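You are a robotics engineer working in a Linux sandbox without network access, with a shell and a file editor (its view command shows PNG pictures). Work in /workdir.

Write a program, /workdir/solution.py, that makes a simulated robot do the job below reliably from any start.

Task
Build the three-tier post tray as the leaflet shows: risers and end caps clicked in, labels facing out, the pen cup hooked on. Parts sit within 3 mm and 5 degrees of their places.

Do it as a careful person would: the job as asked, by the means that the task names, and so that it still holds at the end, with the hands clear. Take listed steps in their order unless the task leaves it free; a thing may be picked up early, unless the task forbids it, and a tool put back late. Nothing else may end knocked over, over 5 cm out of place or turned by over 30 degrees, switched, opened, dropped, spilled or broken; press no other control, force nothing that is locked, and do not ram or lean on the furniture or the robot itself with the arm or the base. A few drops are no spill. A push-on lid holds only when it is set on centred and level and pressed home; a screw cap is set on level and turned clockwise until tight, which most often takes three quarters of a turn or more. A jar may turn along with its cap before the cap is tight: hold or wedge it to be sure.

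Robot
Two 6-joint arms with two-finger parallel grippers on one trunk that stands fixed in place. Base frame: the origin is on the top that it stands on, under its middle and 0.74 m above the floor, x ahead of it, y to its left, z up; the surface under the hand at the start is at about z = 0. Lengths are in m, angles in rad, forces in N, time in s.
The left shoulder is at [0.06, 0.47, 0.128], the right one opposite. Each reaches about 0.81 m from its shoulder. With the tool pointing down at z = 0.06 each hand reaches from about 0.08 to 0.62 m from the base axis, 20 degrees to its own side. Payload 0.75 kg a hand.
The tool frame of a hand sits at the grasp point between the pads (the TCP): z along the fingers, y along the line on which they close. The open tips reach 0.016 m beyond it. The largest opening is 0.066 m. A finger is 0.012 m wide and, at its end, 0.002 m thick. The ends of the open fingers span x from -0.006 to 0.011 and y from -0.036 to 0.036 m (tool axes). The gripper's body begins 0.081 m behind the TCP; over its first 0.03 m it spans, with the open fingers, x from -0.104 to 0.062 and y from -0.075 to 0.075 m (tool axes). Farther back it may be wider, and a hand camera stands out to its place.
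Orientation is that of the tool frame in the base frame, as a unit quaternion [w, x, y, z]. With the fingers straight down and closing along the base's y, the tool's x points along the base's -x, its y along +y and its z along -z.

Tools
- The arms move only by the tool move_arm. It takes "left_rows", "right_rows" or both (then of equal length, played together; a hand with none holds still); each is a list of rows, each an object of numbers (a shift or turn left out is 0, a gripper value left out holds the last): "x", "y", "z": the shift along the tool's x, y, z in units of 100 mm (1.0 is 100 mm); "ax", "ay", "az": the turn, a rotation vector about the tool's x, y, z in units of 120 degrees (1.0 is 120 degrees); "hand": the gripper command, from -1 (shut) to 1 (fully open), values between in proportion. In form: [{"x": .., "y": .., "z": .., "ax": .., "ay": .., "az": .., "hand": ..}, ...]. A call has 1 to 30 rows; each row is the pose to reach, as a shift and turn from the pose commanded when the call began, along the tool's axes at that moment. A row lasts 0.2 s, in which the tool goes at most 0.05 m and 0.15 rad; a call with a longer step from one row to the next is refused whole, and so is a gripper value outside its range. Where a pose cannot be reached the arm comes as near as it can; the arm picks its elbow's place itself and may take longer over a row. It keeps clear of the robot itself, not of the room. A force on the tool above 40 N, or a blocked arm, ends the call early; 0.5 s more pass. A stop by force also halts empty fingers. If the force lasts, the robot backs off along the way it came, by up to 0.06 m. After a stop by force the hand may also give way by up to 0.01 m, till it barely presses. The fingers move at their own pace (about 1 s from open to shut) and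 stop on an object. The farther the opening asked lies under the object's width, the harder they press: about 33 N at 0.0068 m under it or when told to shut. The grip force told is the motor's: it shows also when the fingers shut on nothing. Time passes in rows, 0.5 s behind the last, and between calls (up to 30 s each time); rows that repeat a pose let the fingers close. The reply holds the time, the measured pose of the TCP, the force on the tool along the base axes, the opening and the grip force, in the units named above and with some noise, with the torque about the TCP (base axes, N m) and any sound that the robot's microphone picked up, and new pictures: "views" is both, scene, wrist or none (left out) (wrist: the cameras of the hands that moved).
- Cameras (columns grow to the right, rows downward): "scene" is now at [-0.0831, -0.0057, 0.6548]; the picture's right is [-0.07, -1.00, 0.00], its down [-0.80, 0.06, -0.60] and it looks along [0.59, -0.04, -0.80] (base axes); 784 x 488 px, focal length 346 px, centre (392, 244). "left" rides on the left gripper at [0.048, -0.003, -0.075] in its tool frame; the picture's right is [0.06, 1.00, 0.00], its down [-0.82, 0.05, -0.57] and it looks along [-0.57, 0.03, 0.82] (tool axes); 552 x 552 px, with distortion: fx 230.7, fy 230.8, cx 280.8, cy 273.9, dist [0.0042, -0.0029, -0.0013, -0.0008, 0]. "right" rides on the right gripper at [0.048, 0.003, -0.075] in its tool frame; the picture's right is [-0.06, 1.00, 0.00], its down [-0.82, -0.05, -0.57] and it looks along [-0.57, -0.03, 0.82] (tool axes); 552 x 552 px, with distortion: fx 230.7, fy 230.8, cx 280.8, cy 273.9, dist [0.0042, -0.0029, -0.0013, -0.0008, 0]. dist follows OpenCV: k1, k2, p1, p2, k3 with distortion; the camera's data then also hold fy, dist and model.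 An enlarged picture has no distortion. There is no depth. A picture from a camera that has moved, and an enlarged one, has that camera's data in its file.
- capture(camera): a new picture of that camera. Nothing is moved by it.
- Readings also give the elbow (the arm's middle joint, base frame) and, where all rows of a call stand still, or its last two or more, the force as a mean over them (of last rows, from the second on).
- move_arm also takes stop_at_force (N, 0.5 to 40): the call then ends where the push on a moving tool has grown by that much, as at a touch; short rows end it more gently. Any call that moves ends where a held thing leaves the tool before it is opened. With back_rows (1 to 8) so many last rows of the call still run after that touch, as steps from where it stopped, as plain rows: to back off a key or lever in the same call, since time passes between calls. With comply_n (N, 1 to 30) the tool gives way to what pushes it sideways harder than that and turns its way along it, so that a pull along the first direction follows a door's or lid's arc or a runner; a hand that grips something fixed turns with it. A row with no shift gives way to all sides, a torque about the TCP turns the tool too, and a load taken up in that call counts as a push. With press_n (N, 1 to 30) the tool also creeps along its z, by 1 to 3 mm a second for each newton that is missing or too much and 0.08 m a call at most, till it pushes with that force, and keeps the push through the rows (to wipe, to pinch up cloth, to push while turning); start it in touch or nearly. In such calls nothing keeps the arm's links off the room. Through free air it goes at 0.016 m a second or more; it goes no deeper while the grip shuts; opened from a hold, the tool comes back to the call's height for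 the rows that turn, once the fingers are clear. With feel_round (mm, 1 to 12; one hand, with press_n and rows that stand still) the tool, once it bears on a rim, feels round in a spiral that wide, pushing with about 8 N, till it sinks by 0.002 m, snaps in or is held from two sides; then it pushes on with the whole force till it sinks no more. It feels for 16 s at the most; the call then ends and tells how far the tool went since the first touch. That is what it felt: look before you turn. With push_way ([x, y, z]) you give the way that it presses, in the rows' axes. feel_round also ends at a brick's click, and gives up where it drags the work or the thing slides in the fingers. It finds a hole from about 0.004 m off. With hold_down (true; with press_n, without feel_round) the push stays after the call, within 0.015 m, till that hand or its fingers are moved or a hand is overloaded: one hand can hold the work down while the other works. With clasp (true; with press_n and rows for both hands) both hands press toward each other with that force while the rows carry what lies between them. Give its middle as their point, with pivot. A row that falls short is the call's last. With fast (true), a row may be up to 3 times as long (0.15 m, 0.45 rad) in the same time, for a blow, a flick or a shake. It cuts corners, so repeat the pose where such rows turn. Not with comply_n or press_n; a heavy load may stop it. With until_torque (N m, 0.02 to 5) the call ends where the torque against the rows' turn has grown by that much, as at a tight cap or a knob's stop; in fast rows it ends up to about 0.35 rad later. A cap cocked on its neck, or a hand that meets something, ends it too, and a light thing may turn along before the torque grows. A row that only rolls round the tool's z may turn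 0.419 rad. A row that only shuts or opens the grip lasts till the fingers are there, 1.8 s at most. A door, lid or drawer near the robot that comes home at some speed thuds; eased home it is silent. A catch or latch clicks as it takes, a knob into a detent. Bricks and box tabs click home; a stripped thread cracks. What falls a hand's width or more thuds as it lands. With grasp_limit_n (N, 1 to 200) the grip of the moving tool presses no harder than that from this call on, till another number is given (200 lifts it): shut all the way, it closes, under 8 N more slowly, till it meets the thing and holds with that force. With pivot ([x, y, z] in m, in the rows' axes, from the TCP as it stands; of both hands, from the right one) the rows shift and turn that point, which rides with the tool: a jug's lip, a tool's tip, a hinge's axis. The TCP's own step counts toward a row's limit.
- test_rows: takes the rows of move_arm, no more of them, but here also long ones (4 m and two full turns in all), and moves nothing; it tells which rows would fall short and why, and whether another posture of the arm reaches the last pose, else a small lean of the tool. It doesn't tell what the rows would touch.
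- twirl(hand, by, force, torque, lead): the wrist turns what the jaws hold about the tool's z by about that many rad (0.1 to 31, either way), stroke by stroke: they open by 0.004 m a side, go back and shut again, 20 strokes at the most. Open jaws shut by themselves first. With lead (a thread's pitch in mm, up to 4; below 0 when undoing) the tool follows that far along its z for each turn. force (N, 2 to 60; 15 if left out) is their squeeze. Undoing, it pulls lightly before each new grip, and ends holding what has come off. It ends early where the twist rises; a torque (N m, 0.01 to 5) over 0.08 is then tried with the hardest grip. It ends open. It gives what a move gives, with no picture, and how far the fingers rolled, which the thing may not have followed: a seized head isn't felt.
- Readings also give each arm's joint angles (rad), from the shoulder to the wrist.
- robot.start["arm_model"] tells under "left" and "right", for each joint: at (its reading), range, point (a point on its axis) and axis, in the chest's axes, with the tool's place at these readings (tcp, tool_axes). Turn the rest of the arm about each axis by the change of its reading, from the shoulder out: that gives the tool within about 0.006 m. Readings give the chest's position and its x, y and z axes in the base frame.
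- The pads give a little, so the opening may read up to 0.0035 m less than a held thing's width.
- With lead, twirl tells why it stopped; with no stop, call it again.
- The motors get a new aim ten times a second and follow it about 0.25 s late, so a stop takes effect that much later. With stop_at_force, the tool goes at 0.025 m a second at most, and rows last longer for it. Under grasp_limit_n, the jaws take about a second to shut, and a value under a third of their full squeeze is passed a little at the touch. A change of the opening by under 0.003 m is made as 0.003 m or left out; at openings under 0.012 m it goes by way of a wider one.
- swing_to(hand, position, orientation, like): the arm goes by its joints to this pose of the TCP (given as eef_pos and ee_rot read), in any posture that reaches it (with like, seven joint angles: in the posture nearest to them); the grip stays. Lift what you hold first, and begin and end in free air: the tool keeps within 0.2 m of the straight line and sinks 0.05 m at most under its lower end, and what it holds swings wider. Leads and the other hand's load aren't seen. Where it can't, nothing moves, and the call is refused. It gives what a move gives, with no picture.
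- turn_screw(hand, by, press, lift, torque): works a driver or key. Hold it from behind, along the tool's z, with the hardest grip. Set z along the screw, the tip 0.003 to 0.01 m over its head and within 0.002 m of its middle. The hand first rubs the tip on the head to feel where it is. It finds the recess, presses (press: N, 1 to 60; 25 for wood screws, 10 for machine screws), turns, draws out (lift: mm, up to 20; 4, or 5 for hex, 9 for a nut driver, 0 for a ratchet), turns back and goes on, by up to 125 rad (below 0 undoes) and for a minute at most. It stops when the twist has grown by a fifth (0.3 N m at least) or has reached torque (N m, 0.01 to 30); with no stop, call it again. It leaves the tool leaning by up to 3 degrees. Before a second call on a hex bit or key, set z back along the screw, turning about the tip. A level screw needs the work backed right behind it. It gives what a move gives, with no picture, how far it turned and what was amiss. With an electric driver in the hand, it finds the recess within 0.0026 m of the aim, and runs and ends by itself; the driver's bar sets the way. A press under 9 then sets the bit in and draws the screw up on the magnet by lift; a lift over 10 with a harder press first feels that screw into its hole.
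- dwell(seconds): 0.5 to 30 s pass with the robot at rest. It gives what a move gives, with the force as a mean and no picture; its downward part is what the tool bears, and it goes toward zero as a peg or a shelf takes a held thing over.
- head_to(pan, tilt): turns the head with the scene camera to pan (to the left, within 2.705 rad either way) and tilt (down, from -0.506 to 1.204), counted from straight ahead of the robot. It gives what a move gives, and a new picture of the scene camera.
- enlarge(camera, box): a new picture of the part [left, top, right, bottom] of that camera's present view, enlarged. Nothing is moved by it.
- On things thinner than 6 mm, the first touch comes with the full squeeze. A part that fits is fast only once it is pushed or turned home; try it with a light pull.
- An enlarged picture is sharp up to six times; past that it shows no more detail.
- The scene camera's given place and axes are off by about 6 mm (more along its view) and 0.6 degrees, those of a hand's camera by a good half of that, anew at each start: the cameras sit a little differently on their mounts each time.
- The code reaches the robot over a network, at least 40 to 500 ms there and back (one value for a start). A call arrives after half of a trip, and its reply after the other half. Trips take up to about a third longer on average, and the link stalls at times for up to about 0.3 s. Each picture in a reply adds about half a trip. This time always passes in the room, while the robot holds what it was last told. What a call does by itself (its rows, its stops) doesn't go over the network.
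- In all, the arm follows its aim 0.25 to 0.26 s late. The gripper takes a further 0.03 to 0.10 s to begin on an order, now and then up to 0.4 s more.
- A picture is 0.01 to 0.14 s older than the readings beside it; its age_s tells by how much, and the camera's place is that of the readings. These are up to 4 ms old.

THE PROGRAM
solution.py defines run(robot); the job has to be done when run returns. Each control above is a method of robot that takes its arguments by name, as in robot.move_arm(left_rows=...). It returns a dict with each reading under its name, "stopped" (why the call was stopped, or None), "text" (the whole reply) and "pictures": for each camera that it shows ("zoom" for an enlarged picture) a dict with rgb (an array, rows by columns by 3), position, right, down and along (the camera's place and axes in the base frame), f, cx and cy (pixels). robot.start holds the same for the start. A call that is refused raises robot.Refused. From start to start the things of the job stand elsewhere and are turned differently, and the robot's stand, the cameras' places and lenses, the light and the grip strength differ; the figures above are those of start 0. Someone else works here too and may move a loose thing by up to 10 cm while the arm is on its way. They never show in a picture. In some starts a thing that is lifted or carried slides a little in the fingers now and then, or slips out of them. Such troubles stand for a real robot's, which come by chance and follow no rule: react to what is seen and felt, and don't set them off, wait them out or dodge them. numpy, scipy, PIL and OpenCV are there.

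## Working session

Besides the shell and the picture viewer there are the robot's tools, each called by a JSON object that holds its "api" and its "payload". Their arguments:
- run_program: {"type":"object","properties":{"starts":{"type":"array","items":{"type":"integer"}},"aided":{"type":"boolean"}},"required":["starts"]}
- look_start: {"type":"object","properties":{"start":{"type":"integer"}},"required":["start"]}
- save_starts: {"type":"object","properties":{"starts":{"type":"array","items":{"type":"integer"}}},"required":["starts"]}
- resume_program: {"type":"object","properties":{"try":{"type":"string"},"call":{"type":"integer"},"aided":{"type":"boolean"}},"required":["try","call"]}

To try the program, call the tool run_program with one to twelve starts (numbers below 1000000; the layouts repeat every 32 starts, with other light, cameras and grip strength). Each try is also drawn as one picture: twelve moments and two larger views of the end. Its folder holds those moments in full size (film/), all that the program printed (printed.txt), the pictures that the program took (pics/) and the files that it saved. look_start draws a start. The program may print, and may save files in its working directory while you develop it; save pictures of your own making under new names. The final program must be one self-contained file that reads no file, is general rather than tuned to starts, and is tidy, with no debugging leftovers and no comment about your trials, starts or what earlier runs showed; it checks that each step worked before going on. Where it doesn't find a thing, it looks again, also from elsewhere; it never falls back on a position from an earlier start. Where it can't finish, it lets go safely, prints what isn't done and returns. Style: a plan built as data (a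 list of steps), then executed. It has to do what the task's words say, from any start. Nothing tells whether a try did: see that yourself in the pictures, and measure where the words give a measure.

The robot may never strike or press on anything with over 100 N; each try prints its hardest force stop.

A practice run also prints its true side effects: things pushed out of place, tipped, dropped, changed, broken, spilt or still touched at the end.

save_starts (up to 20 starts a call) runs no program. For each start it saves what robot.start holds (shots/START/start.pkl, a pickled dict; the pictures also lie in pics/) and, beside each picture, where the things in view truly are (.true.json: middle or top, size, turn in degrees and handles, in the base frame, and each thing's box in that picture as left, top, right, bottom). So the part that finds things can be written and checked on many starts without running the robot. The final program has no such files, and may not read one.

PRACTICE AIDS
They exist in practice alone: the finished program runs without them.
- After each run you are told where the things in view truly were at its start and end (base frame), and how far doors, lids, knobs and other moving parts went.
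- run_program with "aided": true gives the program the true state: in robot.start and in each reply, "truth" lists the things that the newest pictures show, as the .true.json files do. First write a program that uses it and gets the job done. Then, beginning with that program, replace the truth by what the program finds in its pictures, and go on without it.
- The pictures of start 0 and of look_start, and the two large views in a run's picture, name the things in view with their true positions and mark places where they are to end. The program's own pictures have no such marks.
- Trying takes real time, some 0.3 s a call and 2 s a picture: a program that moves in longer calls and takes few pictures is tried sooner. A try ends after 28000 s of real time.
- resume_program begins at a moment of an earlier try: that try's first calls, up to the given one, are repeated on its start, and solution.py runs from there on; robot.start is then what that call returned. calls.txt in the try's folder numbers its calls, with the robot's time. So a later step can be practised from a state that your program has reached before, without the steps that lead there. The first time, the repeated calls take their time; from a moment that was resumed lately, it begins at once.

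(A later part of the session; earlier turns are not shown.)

{"api": "run_program", "payload": {"starts": [37,42,49,52,53,55,57,58,60,62,63,32]}}

```text
start 37: the program ran to its end; ended at 1071 s after 835 calls; force stops 0; side effects: none; picture: runs/022_start37/film.png
truly, at the start (base frame, m): black bottom tray middle [0.32, -0.073, 0.018], turned -93.0 degrees; blue middle tray middle [0.411, 0.269, 0.016], turned -89.0 degrees; orange top tray middle [0.481, -0.427, 0.016], turned -62.0 degrees; green label middle [0.162, -0.356, 0.014], turned -16.0 degrees; yellow label middle [0.185, -0.113, 0.014], turned -70.0 degrees; red label middle [0.159, -0.198, 0.014], turned -98.0 degrees; white divider middle [0.258, -0.35, 0.027], turned 0.0 degrees; white divider middle [0.289, -0.35, 0.027], turned 0.0 degrees; grey pen cup middle [0.509, -0.128, 0.035], turned -153.0 degrees; silver riser middle [0.283, 0.373, 0.044], turned -90.0 degrees; silver riser middle [0.283, 0.328, 0.044], turned -90.0 degrees; silver riser middle [0.283, 0.283, 0.044], turned -90.0 degrees; silver riser middle [0.283, 0.238, 0.044], turned -90.0 degrees; silver riser middle [0.283, 0.193, 0.044], turned -90.0 degrees; silver riser middle [0.283, 0.148, 0.044], turned -90.0 degrees; silver riser middle [0.235, 0.373, 0.044], turned -90.0 degrees
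truly, at the end (base frame, m): black bottom tray middle [0.265, -0.001, 0.018], turned -15.0 degrees; blue middle tray middle [0.265, 0.0, 0.106], turned -15.0 degrees; orange top tray middle [0.265, 0.0, 0.193], turned -15.0 degrees; green label middle [0.244, -0.077, 0.025], turned -15.0 degrees; yellow label middle [0.243, -0.076, 0.112], turned -15.0 degrees; red label middle [0.247, -0.076, 0.199], turned -15.0 degrees; white divider middle [0.23, 0.008, 0.203], turned -15.0 degrees; white divider middle [0.301, -0.01, 0.203], turned -15.0 degrees; grey pen cup middle [0.392, -0.034, 0.176], turned -15.0 degrees; silver riser middle [0.163, 0.09, 0.063], turned -105.0 degrees; silver riser middle [0.131, -0.03, 0.063], turned -74.0 degrees; silver riser middle [0.367, -0.092, 0.063], turned 179.0 degrees; silver riser middle [0.163, 0.091, 0.15], turned -94.0 degrees; silver riser middle [0.131, -0.029, 0.15], turned -59.0 degrees; black end cap middle [0.399, 0.028, 0.211], turned 0.0 degrees; black end cap middle [0.163, 0.091, 0.211], turned -61.0 degrees
The post tray is built.

start 42: the program ran to its end; ended at 1065 s after 803 calls; force stops 0; side effects: none; picture: runs/022_start42/film.png
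truly, at the start (base frame, m): black bottom tray middle [0.308, 0.015, 0.018], turned -93.0 degrees; blue middle tray middle [0.412, 0.304, 0.016], turned -92.0 degrees; orange top tray middle [0.532, -0.303, 0.016], turned -99.0 degrees; green label middle [0.183, -0.295, 0.014], turned 11.0 degrees; yellow label middle [0.167, -0.091, 0.014], turned 174.0 degrees; red label middle [0.468, -0.064, 0.014], turned -30.0 degrees; white divider middle [0.258, -0.25, 0.027], turned 0.0 degrees; white divider middle [0.289, -0.25, 0.027], turned 0.0 degrees; grey pen cup middle [0.466, 0.109, 0.035], turned 6.0 degrees; silver riser middle [0.283, 0.473, 0.044], turned -90.0 degrees; silver riser middle [0.283, 0.428, 0.044], turned -90.0 degrees; silver riser middle [0.283, 0.383, 0.044], turned -90.0 degrees; silver riser middle [0.283, 0.338, 0.044], turned -90.0 degrees; silver riser middle [0.283, 0.293, 0.044], turned -90.0 degrees; silver riser middle [0.283, 0.248, 0.044], turned -90.0 degrees; silver riser middle [0.235, 0.473, 0.044], turned -90.0 degrees
truly, at the end (base frame, m): black bottom tray middle [0.258, 0.042, 0.018], turned -25.0 degrees; blue middle tray middle [0.258, 0.043, 0.106], turned -25.0 degrees; orange top tray middle [0.258, 0.043, 0.193], turned -25.0 degrees; green label middle [0.224, -0.029, 0.025], turned -26.0 degrees; yellow label middle [0.224, -0.028, 0.112], turned -24.0 degrees; red label middle [0.226, -0.029, 0.199], turned -25.0 degrees; white divider middle [0.291, 0.028, 0.203], turned -25.0 degrees; white divider middle [0.224, 0.059, 0.203], turned -25.0 degrees; grey pen cup middle [0.377, -0.012, 0.176], turned -25.0 degrees; silver riser middle [0.174, 0.151, 0.15], turned 81.0 degrees; silver riser middle [0.342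, -0.065, 0.15], turned 116.0 degrees; silver riser middle [0.122, 0.038, 0.063], turned 49.0 degrees; silver riser middle [0.174, 0.15, 0.063], turned 64.0 degrees; silver riser middle [0.395, 0.046, 0.063], turned 170.0 degrees; silver riser middle [0.342, -0.066, 0.063], turned 155.0 degrees; silver riser middle [0.121, 0.038, 0.15], turned 73.0 degrees
The post tray is built.

start 49: the program ran to its end; ended at 1058 s after 851 calls; force stops 0; side effects: none; picture: runs/022_start49/film.png
truly, at the start (base frame, m): black bottom tray middle [0.289, -0.042, 0.018], turned -95.0 degrees; blue middle tray middle [0.405, 0.297, 0.016], turned -87.0 degrees; orange top tray middle [0.569, -0.395, 0.016], turned -172.0 degrees; green label middle [0.175, -0.224, 0.014], turned -57.0 degrees; yellow label middle [0.152, -0.042, 0.014], turned -176.0 degrees; red label middle [0.45, -0.166, 0.014], turned -47.0 degrees; white divider middle [0.258, -0.35, 0.027], turned 0.0 degrees; white divider middle [0.289, -0.35, 0.027], turned 0.0 degrees; grey pen cup middle [0.479, -0.082, 0.035], turned -56.0 degrees; silver riser middle [0.283, 0.373, 0.044], turned -90.0 degrees; silver riser middle [0.283, 0.328, 0.044], turned -90.0 degrees; silver riser middle [0.283, 0.283, 0.044], turned -90.0 degrees; silver riser middle [0.283, 0.238, 0.044], turned -90.0 degrees; silver riser middle [0.283, 0.193, 0.044], turned -90.0 degrees; silver riser middle [0.283, 0.148, 0.044], turned -90.0 degrees; silver riser middle [0.235, 0.373, 0.044], turned -90.0 degrees
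truly, at the end (base frame, m): black bottom tray middle [0.264, 0.005, 0.018], turned -15.0 degrees; blue middle tray middle [0.264, 0.005, 0.106], turned -14.0 degrees; orange top tray middle [0.265, 0.006, 0.193], turned -14.0 degrees; green label middle [0.245, -0.071, 0.025], turned -15.0 degrees; yellow label middle [0.245, -0.071, 0.112], turned -14.0 degrees; red label middle [0.246, -0.07, 0.199], turned -14.0 degrees; white divider middle [0.301, -0.003, 0.203], turned 166.0 degrees; white divider middle [0.229, 0.015, 0.203], turned 166.0 degrees; grey pen cup middle [0.391, -0.026, 0.176], turned -14.0 degrees; silver riser middle [0.131, -0.024, 0.15], turned 101.0 degrees; silver riser middle [0.13, -0.025, 0.063], turned 80.0 degrees; silver riser middle [0.162, 0.095, 0.063], turned -135.0 degrees; silver riser middle [0.162, 0.096, 0.15], turned 138.0 degrees; black end cap middle [0.398, 0.036, 0.211], turned -179.0 degrees; black end cap middle [0.368, -0.084, 0.211], turned -164.0 degrees; black end cap middle [0.161, 0.096, 0.211], turned -15.0 degrees
The post tray is built.

start 52: the program ran to its end; ended at 866 s after 690 calls; force stops 0; side effects: none; picture: runs/022_start52/film.png
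truly, at the start (base frame, m): black bottom tray middle [0.29, 0.061, 0.018], turned -77.0 degrees; blue middle tray middle [0.406, 0.383, 0.016], turned -86.0 degrees; orange top tray middle [0.52, -0.257, 0.016], turned -142.0 degrees; green label middle [0.19, -0.355, 0.014], turned 118.0 degrees; yellow label middle [0.218, -0.43, 0.014], turned -179.0 degrees; red label middle [0.27, -0.409, 0.014], turned 94.0 degrees; white divider middle [0.258, -0.25, 0.027], turned 0.0 degrees; white divider middle [0.289, -0.25, 0.027], turned 0.0 degrees; grey pen cup middle [0.508, -0.011, 0.035], turned -7.0 degrees; silver riser middle [0.283, 0.473, 0.044], turned -90.0 degrees; silver riser middle [0.283, 0.428, 0.044], turned -90.0 degrees; silver riser middle [0.283, 0.383, 0.044], turned -90.0 degrees; silver riser middle [0.283, 0.338, 0.044], turned -90.0 degrees; silver riser middle [0.283, 0.293, 0.044], turned -90.0 degrees; silver riser middle [0.283, 0.248, 0.044], turned -90.0 degrees; silver riser middle [0.235, 0.473, 0.044], turned -90.0 degrees
truly, at the end (base frame, m): black bottom tray middle [0.269, 0.042, 0.018], turned -25.0 degrees; blue middle tray middle [0.268, 0.043, 0.106], turned -25.0 degrees; orange top tray middle [0.268, 0.044, 0.193], turned -25.0 degrees; green label middle [0.19, -0.355, 0.014], turned 118.0 degrees; yellow label middle [0.236, -0.029, 0.112], turned -25.0 degrees; red label middle [0.234, -0.027, 0.199], turned -25.0 degrees; white divider middle [0.302, 0.029, 0.203], turned 155.0 degrees; white divider middle [0.234, 0.06, 0.203], turned 155.0 degrees; grey pen cup middle [0.386, -0.012, 0.176], turned -25.0 degrees; silver riser middle [0.353, -0.065, 0.15], turned -55.0 degrees; silver riser middle [0.132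, 0.038, 0.063], turned -131.0 degrees; silver riser middle [0.184, 0.15, 0.063], turned -115.0 degrees; silver riser middle [0.184, 0.151, 0.15], turned -99.0 degrees; silver riser middle [0.131, 0.038, 0.15], turned -102.0 degrees; black end cap middle [0.131, 0.039, 0.211], turned -71.0 degrees; black end cap middle [0.352, -0.064, 0.211], turned -25.0 degrees
Not done: green label on the black tray

start 53: the program ran to its end; ended at 1136 s after 826 calls; force stops 0; side effects: none; picture: runs/022_start53/film.png
truly, at the start (base frame, m): black bottom tray middle [0.286, 0.061, 0.018], turned -79.0 degrees; blue middle tray middle [0.401, 0.393, 0.016], turned -89.0 degrees; orange top tray middle [0.537, -0.268, 0.016], turned -52.0 degrees; green label middle [0.286, -0.371, 0.019], turned 125.0 degrees; yellow label middle [0.154, 0.01, 0.014], turned 71.0 degrees; red label middle [0.164, -0.256, 0.014], turned -109.0 degrees; white divider middle [0.258, -0.25, 0.027], turned 0.0 degrees; white divider middle [0.289, -0.25, 0.027], turned 0.0 degrees; grey pen cup middle [0.463, 0.148, 0.035], turned -165.0 degrees; silver riser middle [0.283, 0.473, 0.044], turned -90.0 degrees; silver riser middle [0.283, 0.428, 0.044], turned -90.0 degrees; silver riser middle [0.283, 0.383, 0.044], turned -90.0 degrees; silver riser middle [0.283, 0.338, 0.044], turned -90.0 degrees; silver riser middle [0.283, 0.293, 0.044], turned -90.0 degrees; silver riser middle [0.283, 0.248, 0.044], turned -90.0 degrees; silver riser middle [0.235, 0.473, 0.044], turned -90.0 degrees
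truly, at the end (base frame, m): black bottom tray middle [0.261, 0.038, 0.018], turned -25.0 degrees; blue middle tray middle [0.261, 0.039, 0.106], turned -25.0 degrees; orange top tray middle [0.26, 0.04, 0.193], turned -25.0 degrees; green label middle [0.228, -0.033, 0.025], turned -24.0 degrees; yellow label middle [0.227, -0.031, 0.112], turned -25.0 degrees; red label middle [0.228, -0.031, 0.199], turned -25.0 degrees; white divider middle [0.294, 0.025, 0.203], turned -25.0 degrees; white divider middle [0.227, 0.056, 0.203], turned -24.0 degrees; grey pen cup middle [0.38, -0.014, 0.176], turned -25.0 degrees; silver riser middle [0.176, 0.147, 0.15], turned 127.0 degrees; silver riser middle [0.124, 0.033, 0.063], turned 49.0 degrees; silver riser middle [0.176, 0.146, 0.063], turned -130.0 degrees; silver riser middle [0.398, 0.043, 0.063], turned -144.0 degrees; silver riser middle [0.346, -0.069, 0.063], turned 170.0 degrees; silver riser middle [0.124, 0.034, 0.15], turned 103.0 degrees; silver riser middle [0.346, -0.068, 0.15], turned 137.0 degrees
The post tray is built.

start 55: the program ran to its end; ended at 1092 s after 830 calls; force stops 0; side effects: none; picture: runs/022_start55/film.png
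truly, at the start (base frame, m): black bottom tray middle [0.238, -0.075, 0.018], turned -163.0 degrees; blue middle tray middle [0.411, 0.283, 0.016], turned -83.0 degrees; orange top tray middle [0.587, -0.286, 0.016], turned 77.0 degrees; green label middle [0.201, -0.413, 0.014], turned 85.0 degrees; yellow label middle [0.318, -0.416, 0.014], turned 107.0 degrees; red label middle [0.172, -0.299, 0.014], turned 142.0 degrees; white divider middle [0.258, -0.35, 0.027], turned 0.0 degrees; white divider middle [0.289, -0.35, 0.027], turned 0.0 degrees; grey pen cup middle [0.437, -0.003, 0.035], turned 17.0 degrees; silver riser middle [0.283, 0.373, 0.044], turned -90.0 degrees; silver riser middle [0.283, 0.328, 0.044], turned -90.0 degrees; silver riser middle [0.283, 0.283, 0.044], turned -90.0 degrees; silver riser middle [0.283, 0.238, 0.044], turned -90.0 degrees; silver riser middle [0.283, 0.193, 0.044], turned -90.0 degrees; silver riser middle [0.283, 0.148, 0.044], turned -90.0 degrees; silver riser middle [0.235, 0.373, 0.044], turned -90.0 degrees
truly, at the end (base frame, m): black bottom tray middle [0.257, 0.009, 0.018], turned -9.0 degrees; blue middle tray middle [0.257, 0.01, 0.106], turned -9.0 degrees; orange top tray middle [0.258, 0.01, 0.193], turned -9.0 degrees; red label middle [0.245, -0.067, 0.199], turned 170.0 degrees; white divider middle [0.294, 0.004, 0.203], turned -9.0 degrees; white divider middle [0.222, 0.016, 0.203], turned -9.0 degrees; grey pen cup middle [0.387, -0.011, 0.176], turned -9.0 degrees; silver riser middle [0.147, 0.09, 0.063], turned -132.0 degrees; silver riser middle [0.127, -0.032, 0.063], turned -85.0 degrees; silver riser middle [0.367, -0.072, 0.063], turned 171.0 degrees; silver riser middle [0.147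, 0.091, 0.15], turned -85.0 degrees; silver riser middle [0.127, -0.031, 0.15], turned -53.0 degrees; black end cap middle [0.147, 0.091, 0.211], turned -39.0 degrees; black end cap middle [0.369, -0.071, 0.211], turned 8.0 degrees; black end cap middle [0.388, 0.052, 0.211], turned 5.0 degrees; black end cap middle [0.128, -0.032, 0.211], turned -24.0 degrees
The post tray is built.

start 57: the program ran to its end; ended at 964 s after 803 calls; force stops 0; side effects: none; picture: runs/022_start57/film.png
truly, at the start (base frame, m): black bottom tray middle [0.368, -0.029, 0.018], turned 95.0 degrees; blue middle tray middle [0.414, 0.26, 0.016], turned -89.0 degrees; orange top tray middle [0.483, -0.397, 0.016], turned 115.0 degrees; green label middle [0.193, -0.359, 0.014], turned -64.0 degrees; yellow label middle [0.143, -0.13, 0.014], turned 128.0 degrees; red label middle [0.254, -0.468, 0.019], turned -144.0 degrees; white divider middle [0.258, -0.35, 0.027], turned 0.0 degrees; white divider middle [0.289, -0.35, 0.027], turned 0.0 degrees; grey pen cup middle [0.552, -0.181, 0.035], turned -59.0 degrees; silver riser middle [0.283, 0.373, 0.044], turned -90.0 degrees; silver riser middle [0.283, 0.328, 0.044], turned -90.0 degrees; silver riser middle [0.283, 0.283, 0.044], turned -90.0 degrees; silver riser middle [0.283, 0.238, 0.044], turned -90.0 degrees; silver riser middle [0.283, 0.193, 0.044], turned -90.0 degrees; silver riser middle [0.283, 0.148, 0.044], turned -90.0 degrees; silver riser middle [0.235, 0.373, 0.044], turned -90.0 degrees
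truly, at the end (base frame, m): black bottom tray middle [0.265, 0.006, 0.018], turned -15.0 degrees; blue middle tray middle [0.265, 0.007, 0.106], turned -15.0 degrees; orange top tray middle [0.265, 0.007, 0.193], turned -15.0 degrees; green label middle [0.193, -0.359, 0.014], turned -64.0 degrees; yellow label middle [0.247, -0.069, 0.112], turned -15.0 degrees; red label middle [0.244, -0.069, 0.199], turned -15.0 degrees; white divider middle [0.3, -0.002, 0.203], turned -15.0 degrees; white divider middle [0.229, 0.017, 0.203], turned -15.0 degrees; grey pen cup middle [0.391, -0.026, 0.176], turned -15.0 degrees; silver riser middle [0.131, -0.023, 0.15], turned 105.0 degrees; silver riser middle [0.131, -0.024, 0.063], turned 90.0 degrees; silver riser middle [0.162, 0.096, 0.063], turned 75.0 degrees; silver riser middle [0.367, -0.085, 0.063], turned -175.0 degrees; silver riser middle [0.162, 0.097, 0.15], turned 135.0 degrees; black end cap middle [0.398, 0.036, 0.211], turned -179.0 degrees; black end cap middle [0.162, 0.098, 0.211], turned 150.0 degrees
Not done: green label on the black tray

start 58: the program ran to its end; ended at 1002 s after 784 calls; force stops 0; side effects: none; picture: runs/022_start58/film.png
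truly, at the start (base frame, m): black bottom tray middle [0.265, 0.043, 0.018], turned -106.0 degrees; blue middle tray middle [0.422, 0.355, 0.016], turned -91.0 degrees; orange top tray middle [0.502, -0.279, 0.016], turned -2.0 degrees; green label middle [0.174, -0.144, 0.014], turned -13.0 degrees; yellow label middle [0.179, -0.199, 0.014], turned 82.0 degrees; red label middle [0.145, -0.326, 0.014], turned 150.0 degrees; white divider middle [0.258, -0.25, 0.027], turned 0.0 degrees; white divider middle [0.289, -0.25, 0.027], turned 0.0 degrees; grey pen cup middle [0.539, -0.008, 0.035], turned 141.0 degrees; silver riser middle [0.283, 0.473, 0.044], turned -90.0 degrees; silver riser middle [0.283, 0.428, 0.044], turned -90.0 degrees; silver riser middle [0.283, 0.383, 0.044], turned -90.0 degrees; silver riser middle [0.283, 0.338, 0.044], turned -90.0 degrees; silver riser middle [0.283, 0.293, 0.044], turned -90.0 degrees; silver riser middle [0.283, 0.248, 0.044], turned -90.0 degrees; silver riser middle [0.235, 0.473, 0.044], turned -90.0 degrees
truly, at the end (base frame, m): black bottom tray middle [0.263, 0.045, 0.018], turned -25.0 degrees; blue middle tray middle [0.263, 0.046, 0.106], turned -25.0 degrees; orange top tray middle [0.263, 0.047, 0.193], turned -25.0 degrees; green label middle [0.23, -0.026, 0.025], turned -26.0 degrees; yellow label middle [0.229, -0.025, 0.112], turned -26.0 degrees; red label middle [0.23, -0.024, 0.199], turned -25.0 degrees; white divider middle [0.296, 0.03, 0.203], turned -25.0 degrees; white divider middle [0.23, 0.063, 0.203], turned -25.0 degrees; grey pen cup middle [0.381, -0.01, 0.176], turned -25.0 degrees; silver riser middle [0.347, -0.062, 0.15], turned -41.0 degrees; silver riser middle [0.126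, 0.041, 0.063], turned 47.0 degrees; silver riser middle [0.179, 0.153, 0.063], turned -117.0 degrees; silver riser middle [0.347, -0.063, 0.063], turned 155.0 degrees; silver riser middle [0.126, 0.042, 0.15], turned -110.0 degrees; silver riser middle [0.179, 0.154, 0.15], turned 124.0 degrees; black end cap middle [0.126, 0.042, 0.211], turned 122.0 degrees
The post tray is built.

start 60: the program ran to its end; ended at 1147 s after 901 calls; force stops 0; side effects: none; picture: runs/022_start60/film.png
truly, at the start (base frame, m): black bottom tray middle [0.337, 0.047, 0.018], turned -81.0 degrees; blue middle tray middle [0.419, 0.372, 0.016], turned -89.0 degrees; orange top tray middle [0.495, -0.304, 0.016], turned -80.0 degrees; green label middle [0.18, -0.362, 0.014], turned 151.0 degrees; yellow label middle [0.153, -0.144, 0.014], turned 59.0 degrees; red label middle [0.174, -0.074, 0.014], turned -116.0 degrees; white divider middle [0.258, -0.25, 0.027], turned 0.0 degrees; white divider middle [0.289, -0.25, 0.027], turned 0.0 degrees; grey pen cup middle [0.499, -0.077, 0.035], turned 86.0 degrees; silver riser middle [0.283, 0.473, 0.044], turned -90.0 degrees; silver riser middle [0.283, 0.428, 0.044], turned -90.0 degrees; silver riser middle [0.283, 0.383, 0.044], turned -90.0 degrees; silver riser middle [0.283, 0.338, 0.044], turned -90.0 degrees; silver riser middle [0.283, 0.293, 0.044], turned -90.0 degrees; silver riser middle [0.283, 0.248, 0.044], turned -90.0 degrees; silver riser middle [0.235, 0.473, 0.044], turned -90.0 degrees
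truly, at the end (base frame, m): black bottom tray middle [0.258, 0.043, 0.018], turned -25.0 degrees; blue middle tray middle [0.259, 0.044, 0.106], turned -25.0 degrees; orange top tray middle [0.259, 0.044, 0.193], turned -25.0 degrees; green label middle [0.225, -0.028, 0.025], turned -25.0 degrees; yellow label middle [0.226, -0.027, 0.112], turned -25.0 degrees; red label middle [0.228, -0.027, 0.199], turned -25.0 degrees; white divider middle [0.293, 0.03, 0.203], turned -25.0 degrees; white divider middle [0.226, 0.061, 0.203], turned -25.0 degrees; grey pen cup middle [0.378, -0.011, 0.176], turned -25.0 degrees; silver riser middle [0.343, -0.064, 0.15], turned -41.0 degrees; silver riser middle [0.121, 0.038, 0.063], turned -129.0 degrees; silver riser middle [0.173, 0.15, 0.063], turned 64.0 degrees; silver riser middle [0.343, -0.064, 0.063], turned 171.0 degrees; silver riser middle [0.174, 0.151, 0.15], turned -77.0 degrees; silver riser middle [0.122, 0.039, 0.15], turned -72.0 degrees; black end cap middle [0.122, 0.039, 0.211], turned -55.0 degrees
The post tray is built.

start 62: the program ran to its end; ended at 1244 s after 873 calls; force stops 0; side effects: none; picture: runs/022_start62/film.png
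truly, at the start (base frame, m): black bottom tray middle [0.331, -0.074, 0.018], turned -93.0 degrees; blue middle tray middle [0.404, 0.249, 0.016], turned -89.0 degrees; orange top tray middle [0.537, -0.43, 0.016], turned 45.0 degrees; green label middle [0.138, -0.337, 0.014], turned 106.0 degrees; yellow label middle [0.197, -0.073, 0.014], turned 60.0 degrees; red label middle [0.184, -0.256, 0.014], turned 111.0 degrees; white divider middle [0.258, -0.35, 0.027], turned 0.0 degrees; white divider middle [0.289, -0.35, 0.027], turned 0.0 degrees; grey pen cup middle [0.483, -0.053, 0.035], turned -7.0 degrees; silver riser middle [0.283, 0.373, 0.044], turned -90.0 degrees; silver riser middle [0.283, 0.328, 0.044], turned -90.0 degrees; silver riser middle [0.283, 0.283, 0.044], turned -90.0 degrees; silver riser middle [0.283, 0.238, 0.044], turned -90.0 degrees; silver riser middle [0.283, 0.193, 0.044], turned -90.0 degrees; silver riser middle [0.283, 0.148, 0.044], turned -90.0 degrees; silver riser middle [0.235, 0.373, 0.044], turned -90.0 degrees
truly, at the end (base frame, m): black bottom tray middle [0.248, 0.01, 0.018], turned -14.0 degrees; blue middle tray middle [0.248, 0.011, 0.106], turned -14.0 degrees; orange top tray middle [0.248, 0.01, 0.193], turned -14.0 degrees; green label middle [0.229, -0.066, 0.025], turned -14.0 degrees; yellow label middle [0.23, -0.065, 0.112], turned -14.0 degrees; red label middle [0.23, -0.066, 0.199], turned -14.0 degrees; white divider middle [0.284, 0.002, 0.203], turned -14.0 degrees; white divider middle [0.213, 0.02, 0.203], turned -14.0 degrees; grey pen cup middle [0.375, -0.023, 0.176], turned -14.0 degrees; silver riser middle [0.115, -0.019, 0.15], turned 105.0 degrees; silver riser middle [0.114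, -0.02, 0.063], turned 105.0 degrees; silver riser middle [0.145, 0.101, 0.063], turned -133.0 degrees; silver riser middle [0.351, -0.08, 0.063], turned -179.0 degrees; silver riser middle [0.145, 0.101, 0.15], turned 150.0 degrees; black end cap middle [0.382, 0.041, 0.211], turned -180.0 degrees; black end cap middle [0.145, 0.1, 0.211], turned 150.0 degrees
The post tray is built.

start 63: the program ran to its end; ended at 1097 s after 864 calls; force stops 0; side effects: none; picture: runs/022_start63/film.png
truly, at the start (base frame, m): black bottom tray middle [0.312, -0.081, 0.018], turned -94.0 degrees; blue middle tray middle [0.421, 0.212, 0.016], turned -87.0 degrees; orange top tray middle [0.515, -0.407, 0.016], turned 177.0 degrees; green label middle [0.332, -0.293, 0.014], turned 109.0 degrees; yellow label middle [0.172, -0.324, 0.014], turned -125.0 degrees; red label middle [0.48, -0.239, 0.014], turned -97.0 degrees; white divider middle [0.258, -0.35, 0.027], turned 0.0 degrees; white divider middle [0.289, -0.35, 0.027], turned 0.0 degrees; grey pen cup middle [0.484, -0.151, 0.035], turned -106.0 degrees; silver riser middle [0.283, 0.373, 0.044], turned -90.0 degrees; silver riser middle [0.283, 0.328, 0.044], turned -90.0 degrees; silver riser middle [0.283, 0.283, 0.044], turned -90.0 degrees; silver riser middle [0.283, 0.238, 0.044], turned -90.0 degrees; silver riser middle [0.283, 0.193, 0.044], turned -90.0 degrees; silver riser middle [0.283, 0.148, 0.044], turned -90.0 degrees; silver riser middle [0.235, 0.373, 0.044], turned -90.0 degrees
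truly, at the end (base frame, m): black bottom tray middle [0.247, 0.001, 0.018], turned -20.0 degrees; blue middle tray middle [0.247, 0.002, 0.106], turned -20.0 degrees; orange top tray middle [0.246, 0.003, 0.193], turned -20.0 degrees; green label middle [0.22, -0.072, 0.025], turned -21.0 degrees; yellow label middle [0.22, -0.071, 0.112], turned -20.0 degrees; red label middle [0.219, -0.07, 0.199], turned -20.0 degrees; white divider middle [0.281, -0.01, 0.203], turned -20.0 degrees; white divider middle [0.212, 0.016, 0.203], turned -20.0 degrees; grey pen cup middle [0.37, -0.042, 0.176], turned -20.0 degrees; silver riser middle [0.154, 0.102, 0.15], turned -20.0 degrees; silver riser middle [0.111, -0.015, 0.063], turned 81.0 degrees; silver riser middle [0.154, 0.101, 0.063], turned -139.0 degrees; silver riser middle [0.34, -0.099, 0.063], turned 176.0 degrees; silver riser middle [0.111, -0.014, 0.15], turned 114.0 degrees; silver riser middle [0.34, -0.098, 0.15], turned 145.0 degrees; black end cap middle [0.382, 0.019, 0.211], turned 175.0 degrees
The post tray is built.

start 32: the program ran to its end; ended at 1098 s after 798 calls; force stops 0; side effects: none; picture: runs/022_start32/film.png
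truly, at the start (base frame, m): black bottom tray middle [0.293, 0.023, 0.018], turned 178.0 degrees; blue middle tray middle [0.41, 0.292, 0.016], turned -82.0 degrees; orange top tray middle [0.442, -0.351, 0.016], turned -94.0 degrees; green label middle [0.172, -0.171, 0.014], turned -176.0 degrees; yellow label middle [0.333, -0.111, 0.014], turned -146.0 degrees; red label middle [0.168, -0.274, 0.014], turned -170.0 degrees; white divider middle [0.258, -0.35, 0.027], turned 0.0 degrees; white divider middle [0.289, -0.35, 0.027], turned 0.0 degrees; grey pen cup middle [0.48, -0.159, 0.035], turned 25.0 degrees; silver riser middle [0.283, 0.373, 0.044], turned -90.0 degrees; silver riser middle [0.283, 0.328, 0.044], turned -90.0 degrees; silver riser middle [0.283, 0.283, 0.044], turned -90.0 degrees; silver riser middle [0.283, 0.238, 0.044], turned -90.0 degrees; silver riser middle [0.283, 0.193, 0.044], turned -90.0 degrees; silver riser middle [0.283, 0.148, 0.044], turned -90.0 degrees; silver riser middle [0.235, 0.373, 0.044], turned -90.0 degrees
truly, at the end (base frame, m): black bottom tray middle [0.25, 0.026, 0.018], turned -4.0 degrees; blue middle tray middle [0.251, 0.026, 0.106], turned -4.0 degrees; orange top tray middle [0.251, 0.027, 0.193], turned -4.0 degrees; green label middle [0.245, -0.052, 0.025], turned -5.0 degrees; red label middle [0.245, -0.051, 0.199], turned -5.0 degrees; white divider middle [0.288, 0.025, 0.203], turned -4.0 degrees; white divider middle [0.214, 0.03, 0.203], turned -4.0 degrees; grey pen cup middle [0.381, 0.018, 0.176], turned -4.0 degrees; silver riser middle [0.368, -0.045, 0.15], turned -35.0 degrees; silver riser middle [0.133, 0.097, 0.063], turned -110.0 degrees; silver riser middle [0.124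, -0.027, 0.063], turned -95.0 degrees; silver riser middle [0.367, -0.045, 0.063], turned 176.0 degrees; silver riser middle [0.134, 0.098, 0.15], turned -81.0 degrees; silver riser middle [0.124, -0.026, 0.15], turned -50.0 degrees; black end cap middle [0.134, 0.098, 0.211], turned -35.0 degrees; black end cap middle [0.367, -0.044, 0.211], turned 10.0 degrees
The post tray is built.
```

```bash
cd /workdir && ls && ls runs | tail -30 && wc -l src/* && cat build.sh
```

```text
build.sh
dev
pics
runs
shots
snaps
solution.py
src
start0
019_start35
019_start44
020_start13
020_start16
020_start18
020_start19
020_start22
020_start24
020_start44
020_start9
021_start11
021_start13
021_start15
021_start19
021_start27
021_start29
021_start44
021_start8
022_start32
022_start37
022_start42
022_start49
022_start52
022_start53
022_start55
022_start57
022_start58
022_start60
022_start62
022_start63
   105 src/a_geom.py
   153 src/b_shapes.py
   328 src/c_vision.py
   199 src/d_parts.py
   361 src/e_arm.py
   199 src/f_cell.py
   261 src/g_find.py
   175 src/h_grasp.py
   337 src/i_skills.py
   344 src/j_job.py
  2462 total
#!/bin/bash
# usage: build.sh [dev files...]
cd /workdir; cat src/[a-z]_*.py "$@" > solution.py; python3 -c "import ast;ast.parse(open('solution.py').read())"
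```

```bash
cd /workdir && cat src/g_find.py
```

```text
# ---------------------------------------------------------------- finding things

HUES = (BLUE, ORANGE, GREEN, YELLOW, RED, WOOD)
WORK_AREA = np.array([(0.045, -0.59), (0.72, 0.59)])


def colour_gap(tones, rgb, dim, bright):
    """How far tones are from a colour in any light between dim and bright."""
    target = tone(np.asarray(rgb, float))
    least, most = (np.linalg.norm(tone(np.multiply(rgb, k)), axis=-1) / np.linalg.norm(target, axis=-1) for k in (dim, bright))
    light = np.clip((tones * target).sum(-1) / (target * target).sum(-1), least, most)
    return np.linalg.norm(tones - light[..., None] * target, axis=-1)


def hue_gap(tones, rgb, dim=0.45, bright=1.35):
    """The same, allowing for the sheen that makes a colour paler at a glancing view."""
    return np.min([colour_gap(tones, np.multiply(rgb, 1 - sheen) + 130 * sheen, dim, bright) + sheen
                   for sheen in (0, 0.2, 0.4)[:3 if rgb in HUES[:-1] else 1]], axis=0)


class Sketch:
    """A window of a view on a coarse grid: its colours in white light, and what the known things show there."""

    def __init__(self, cell, view, step, window=None):
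        low, high = np.clip(window, 0, view.size - 1) if window else ((0, 0), view.size - 1)
        self.view, self.step, self.corner = view, step, np.array(low, float)
        self.pixels = np.stack(np.meshgrid(*(np.arange(a, b + 0.01, step) for a, b in zip(low, high))), -1)
        self.things, size = cell.world.things + [cell.board][:cell.board.known], self.pixels.shape[:2]
        which, _, depth, _ = view.render(self.things, self.pixels.reshape(-1, 2))
        self.which = which.reshape(size)
        eye, rays = view.camera.world[:3, 3], view.rays(self.pixels)
        self.points = eye + rays * np.minimum(depth.reshape(size), eye[2] / np.maximum(-rays[..., 2], 0.01))[..., None]
        self.open = view.clear(self.pixels, 0) & ~self.showing(cell.board) & ~self.showing(cell.parts["leaflet"])
        self.open &= ((self.points[..., :2] > WORK_AREA[0]) & (self.points[..., :2] < WORK_AREA[1])).all(-1)
        rgb = view.sample(view.tones(0.3 + 0.25 * step), self.pixels)
        bare = rgb[self.open & (self.which < 0)]
        if view.camera not in cell.gains and len(bare):
            cell.gains[view.camera] = TABLE_RGB / np.median(bare[bare.sum(1) > 0.8 * np.median(bare.sum(1))], axis=0)
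        self.tones = tone(rgb * cell.gains.get(view.camera, 1))

    def showing(self, thing):
        return np.isin(self.which, [number for number, other in enumerate(self.things) if other.rides(thing)])

    def likeness(self, part, change=None):
        """From -1 to 1, how much each point shows the part and not what would be there without it."""
        rivals = [hue_gap(self.tones, rgb) for rgb in HUES if rgb != part.rgb]
        rivals.append(colour_gap(self.tones, GREY, 0.1, 2.4) if part.rgb in HUES else np.full(self.open.shape, 2.5))
        behind = colour_gap(self.tones, TABLE_RGB, 0.62, 1.35)
        for number in np.unique(self.which[self.open & (self.which >= 0)]):
            thing, at = self.things[number], ndimage.binary_dilation(self.which == number, np.ones((3, 3)))
            behind[at] = np.minimum(behind[at], hue_gap(self.tones[at], thing.rgb, *thing.light) - 0.15)
        if change is not None:
            changed = change(self.points)
            behind = np.where(np.isnan(changed), behind, changed - 0.8)
        score = np.clip(2 * (np.min([*rivals, behind], axis=0) - hue_gap(self.tones, part.rgb, *part.light)), -1, 1)
        foreign = np.clip(behind - 1, np.where(self.which < 0, -1, -0.5), 0.25)
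        twins = [number for number, thing in enumerate(self.things) if thing.name[:-1] == part.name[:-1]]
        free = self.open & ~ndimage.binary_dilation(np.isin(self.which, twins), iterations=2)
        return (np.maximum(score, foreign) * free).astype(np.float32)

    def outline(self, shape, where):
        """The mask of a shape at a pose, and the grid point of the mask's corner."""
        hulls = [(self.view.pixels(apply(where, hull))[0] - self.corner) / self.step for hull in shape.hulls]
        low, high = np.floor(np.vstack(hulls).min(0)), np.ceil(np.vstack(hulls).max(0))
        mask = np.zeros(np.minimum(high - low + 1, 400).astype(int)[::-1], np.uint8)
        for hull in hulls:
            cv2.fillConvexPoly(mask, cv2.convexHull(np.rint((hull - low) * 16).astype(np.int32)), 1, cv2.LINE_8, 4)
        return mask.astype(np.float32), low


def changes(cell, part, view):
    """A function that tells how much the overview has changed at some points since it last showed the part."""
    before = part.backdrop
    if before is None or view.camera is not cell.eye:
        return None
    now = cell.overview
    gap = np.linalg.norm(tone(now.tones(0.8)) - tone(before.view.tones(0.8)), axis=2)
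    old = cv2.resize(before.showing(part).astype(np.uint8), tuple(now.size), interpolation=cv2.INTER_NEAREST)
    gap[(cv2.dilate(old, np.ones((9, 9), np.uint8)) | before.view.covered) > 0] = np.nan
    return lambda points: now.sample(gap, now.pixels(points)[0])


def stirred(cell, part, view):
    """Whether the overview has changed where it showed a thing."""
    then, things = part.backdrop, cell.world.things
    if then is None or part not in then.things:
        return True
    pixels = then.pixels[(then.which == then.things.index(part)) & view.clear(then.pixels)]
    if len(pixels):
        pixels = pixels[view.render(things, pixels)[0] == things.index(part)]
    if len(pixels) < 4:
        return False
    gaps = lengths(tone(view.sample(view.tones(0.8), pixels)) - tone(view.sample(then.view.tones(0.8), pixels)))
    return (gaps > 2.5).mean() > (0.04 if part.shape.radius > 0.09 else 0.2)


def spots(cell, part, view, count=6):
    """The points in a view that look most like the part, in colour and size."""
    sketch = Sketch(cell, view, 2)
    away = np.median(view.pixels(sketch.points)[1])
    size = math.sqrt(np.prod(np.sort(part.shape.most - part.shape.least)[1:])) * view.f / away / sketch.step
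    likeness = np.maximum(sketch.likeness(part, changes(cell, part, view)) - 0.25, 0)
    inner, outer = (cv2.GaussianBlur(likeness, (0, 0), width * max(0.3 * size, 1)) for width in (1, 2.5))
    score = inner - 0.9 * outer
    peaks = np.nonzero((score == ndimage.maximum_filter(score, 3 + int(size))) & (score > max(0.3 * score.max(), 0.03)))
    return sketch.points[peaks][np.argsort(-score[peaks])[:count]]


def guesses(cell, part, view, spot, level):
    """Poses near a spot, on or over a level, in which the part's outline covers its colour best, each with how well it does."""
    pixel, away = view.pixels(spot)
    radius = part.shape.radius * view.f / away
    reach = radius * 1.6 + 0.012 * view.f / away
    sketch = Sketch(cell, view, max(1, round(radius / 32)), (pixel - reach, pixel + reach))
    score = sketch.likeness(part, changes(cell, part, view))
    score = cv2.morphologyEx(cv2.medianBlur(score, 3), cv2.MORPH_CLOSE, np.ones((5, 5), np.uint8))
    near = (score > 0.3) & (np.linalg.norm(sketch.pixels - pixel, axis=2) < reach)
    if near.sum() < 20:
        return []
    if part.shape.radius < 0.09:
        level = np.percentile(sketch.points[near][:, 2], 30)
    score, found = np.pad(score, 24), []
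    for rest in part.kind.rests:
        ring = []
        for yaw in np.arange(0, 360, 6 if part.shape.radius > 0.06 else 10) * DEG:
            height = apply(part.resting(rz(yaw) @ rest, spot, level), part.shape.middle)[2]
            mask, corner = sketch.outline(part.shape, part.resting(rz(yaw) @ rest, view.on_level(pixel, height), level))
            if (np.array(mask.shape) <= score.shape).all():
                _, best, _, at = cv2.minMaxLoc(cv2.matchTemplate(score, mask, cv2.TM_CCORR))
                middle = view.on_level(pixel + (at - corner - 24) * sketch.step, height)
                ring.append((best / max(near.sum(), 0.6 * mask.sum()), part.resting(rz(yaw) @ rest, middle, level)))
        peaks = [each for k, each in enumerate(ring) if each[0] >= max(ring[k - 1][0], ring[(k + 1) % len(ring)][0])]
        found += sorted(peaks, key=lambda each: -each[0])[:5]
    return sorted(found, key=lambda each: -each[0])


def try_pose(cell, part, view, where):
    """Fits the part from a guessed pose; tells how many of its edge points should show, and the share that does."""
    world, big = cell.world, part.shape.radius > 0.09
    world.put(part, where, None, doubt(40, 0.3, 0.15, 6) if big else doubt(25, 2, 3, 10))
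    away = view.pixels(part.middle)[1]
    world.fit([view], cell.family(part), np.clip(part.shape.radius * view.f / away / 45, 2, 6))
    return world.support(*cell.family(part))


def raise_clear(cell, part, view):
    """Moves a small part toward the camera until it lies on what it would else be sunk in."""
    way = view.camera.world[:3, 3] - part.middle
    others = [thing for thing in cell.world.things if thing is not part and thing.shape.radius > 0.09]
    for rise in range(22 * (part.shape.radius < 0.09)):
        raised = shift(*way * rise * MM / way[2]) @ part.world
        if all(thing.shape.distance(apply(inv(thing.world) @ raised, part.shape.dots)).min() > -0.8 * MM for thing in others):
            part.put(raised)
            cell.world.loosen(part, doubt(0.3, 0.3, 0.3, 0.3) * rise)
            break


def ink(view, label):
    """Whether the label's face that is turned to the camera bears text, and which face that is; None if edge on."""
    way = unit(apply(inv(label.world), view.camera.world[:3, 3]) - label.shape.middle)
    side = np.sign(way[1])
    pixels, away = view.pixels(apply(label.world, lattice((-0.012, side * 0.004, 0.007), (0.012, side * 0.004, 0.021), 0.0006)))
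    if abs(way[1]) * 0.028 * view.f / away.mean() < 11 or abs(way[1]) < 0.11 or view.clear(pixels).mean() < 0.9:
        return None, side
    grey = view.sample(view.tones(0.5), pixels).sum(1) + 20
    dark, bright = np.percentile(grey, (12, 88))
    log('   ink',round(abs(way[1]),2),round(bright/dark,2))
    return bright > 1.3 * dark, side


def read_label(cell, label, view):
    """Turns the label's frame so that the text is at -y, if the view shows that."""
    text, side = ink(view, label)
    if text is not None:
        label.read = True
        if text == (side > 0):
            cell.world.turn(label, rz(math.pi))


def mind_slot(cell, label, view):
    """Turns the label's frame over if the view shows the slot in what should be its top, or none in its underside."""
    way, things = unit(apply(inv(label.world), view.camera.world[:3, 3]) - label.shape.middle), cell.world.things
    height = label.shape.most[2] * (way[2] > 0)
    lines = np.linspace(*(lattice((-0.02, y, height), (0.02, y, height), 0.001) for y in (-0.0031, 0.0031)), 13)
    pixels, away = view.pixels(apply(label.world, lines))
    shown = view.clear(pixels) & (view.render(things, pixels.reshape(-1, 2))[0] == things.index(label)).reshape(13, -1)
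    if abs(way[2]) > max(0.3, 11 * away.mean() / (0.008 * view.f)) and shown.all(0).mean() > 0.6:
        across = np.median(view.sample(view.tones(0.5), pixels[:, shown.all(0)]).sum(2) + 20, axis=1)
        streak = across.max() / across.min()
        log("   slot", label.name, way[2], streak)
        if streak > 1.5 if height else streak < 1.15:
            label.local = label.local @ shift(z=label.shape.most[2])
            cell.world.turn(label, ry(math.pi))


def search(cell, part, view, least):
    """Looks for a lost part in a view and in enlargements of it; tells whether it is found with more than the least
    share of its edges matched. A stack is looked for by its top tray."""
    world, best = cell.world, None
    top = max((each for each in cell.parts.values() if each is part or each.kind in TRAYS and each.rides(part)),
              key=lambda each: each.world[2, 3])
    around = lattice((-1, -1, -0.3), (1, 1, 0.3), 9) * part.shape.radius * (1 if view.camera is cell.eye else 2)
    for spot in spots(cell, top, view):
        close = cell.enlarge(view, spot + around, 6)
        poses = guesses(cell, top, close, spot, top.world[2, 3] * (top is not part))
        saved, below = world.saved(), inv(top.world) @ part.world
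        for cover, where in poses:
            if cover > max(0.2, 0.7 * poses[0][0]):
                due, share = try_pose(cell, part, close, where @ below)
                unusual = norm(where[2, :3] - part.kind.rests[0][2, :3]) > 0.1
                merit = cover + share * (1 + 0.15 * math.log(max(due, 1) / 50)) - 0.12 * unusual
                log('   guess',part.name,twist(where)[:3]*1e3,round(heading(where)/DEG),round(lean(where)/DEG),'cover %.2f due %d share %.2f merit %.2f'%(cover,due,share,merit))
                if share > least and due > 10 and (not best or merit > best[0]):
                    best = merit, world.saved(), close
                world.restore(saved)
        if best and best[0] > 1.25:
            break
    if not best or best[0] < 0.9:
        return False
    world.restore(best[1])
    cell.fit([best[2]], [part])
    raise_clear(cell, part, best[2])
    part.fitted, part.read = part.fitted and part.kind is BOTTOM_TRAY, part.kind is not LABEL
    if not part.read:
        mind_slot(cell, part, best[2])
        read_label(cell, part, best[2])
    return True


def confirm(cell, part, view):
    """Fits a thing near where it is thought to be; tells how many edge points should show, and the share that does."""
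    world, family = cell.world, cell.family(part)
    close = cell.enlarge(view, np.vstack([apply(thing.world, thing.shape.corners) for thing in family]))
    saved, best = world.saved(), None
    for unsure in [np.zeros(6)] if part.parent else [doubt(1, 0, 0, 0.5), doubt(10, 0, 0, 6)]:
        world.restore(saved)
        world.loosen(part, unsure)
        dues, shares = np.transpose(cell.fit([close], family))
        share = dues @ shares / max(dues.sum(), 1e-9)
        log("confirm", part.name, dues.sum(), share)
        if not best or share > best[1] + 0.08:
            best = dues.sum(), share, world.saved()
        if share > 0.5:
            break
    world.restore(best[2])
    if part.kind is LABEL and part.parent is None and best[1] > 0.33:
        mind_slot(cell, part, close)
    return best[:2]


def locate(cell, part, view):
    """Makes sure that a thing is where it was, or else finds it; None if the view does not tell."""
    due, share = confirm(cell, part, view) if part.known else (np.inf, 0)
    if due > 10 and share > (0.25 if part.parent else 0.5):
        return True
    before, part.lost = cell.world.saved(), True
    if search(cell, part, view, max(0.25, share + 0.05 if due > 10 else 0)):
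        return True
    cell.world.restore(before)
    return None if due <= 10 or 0.2 < share < 0.33 else bool(share > 0.2)
```

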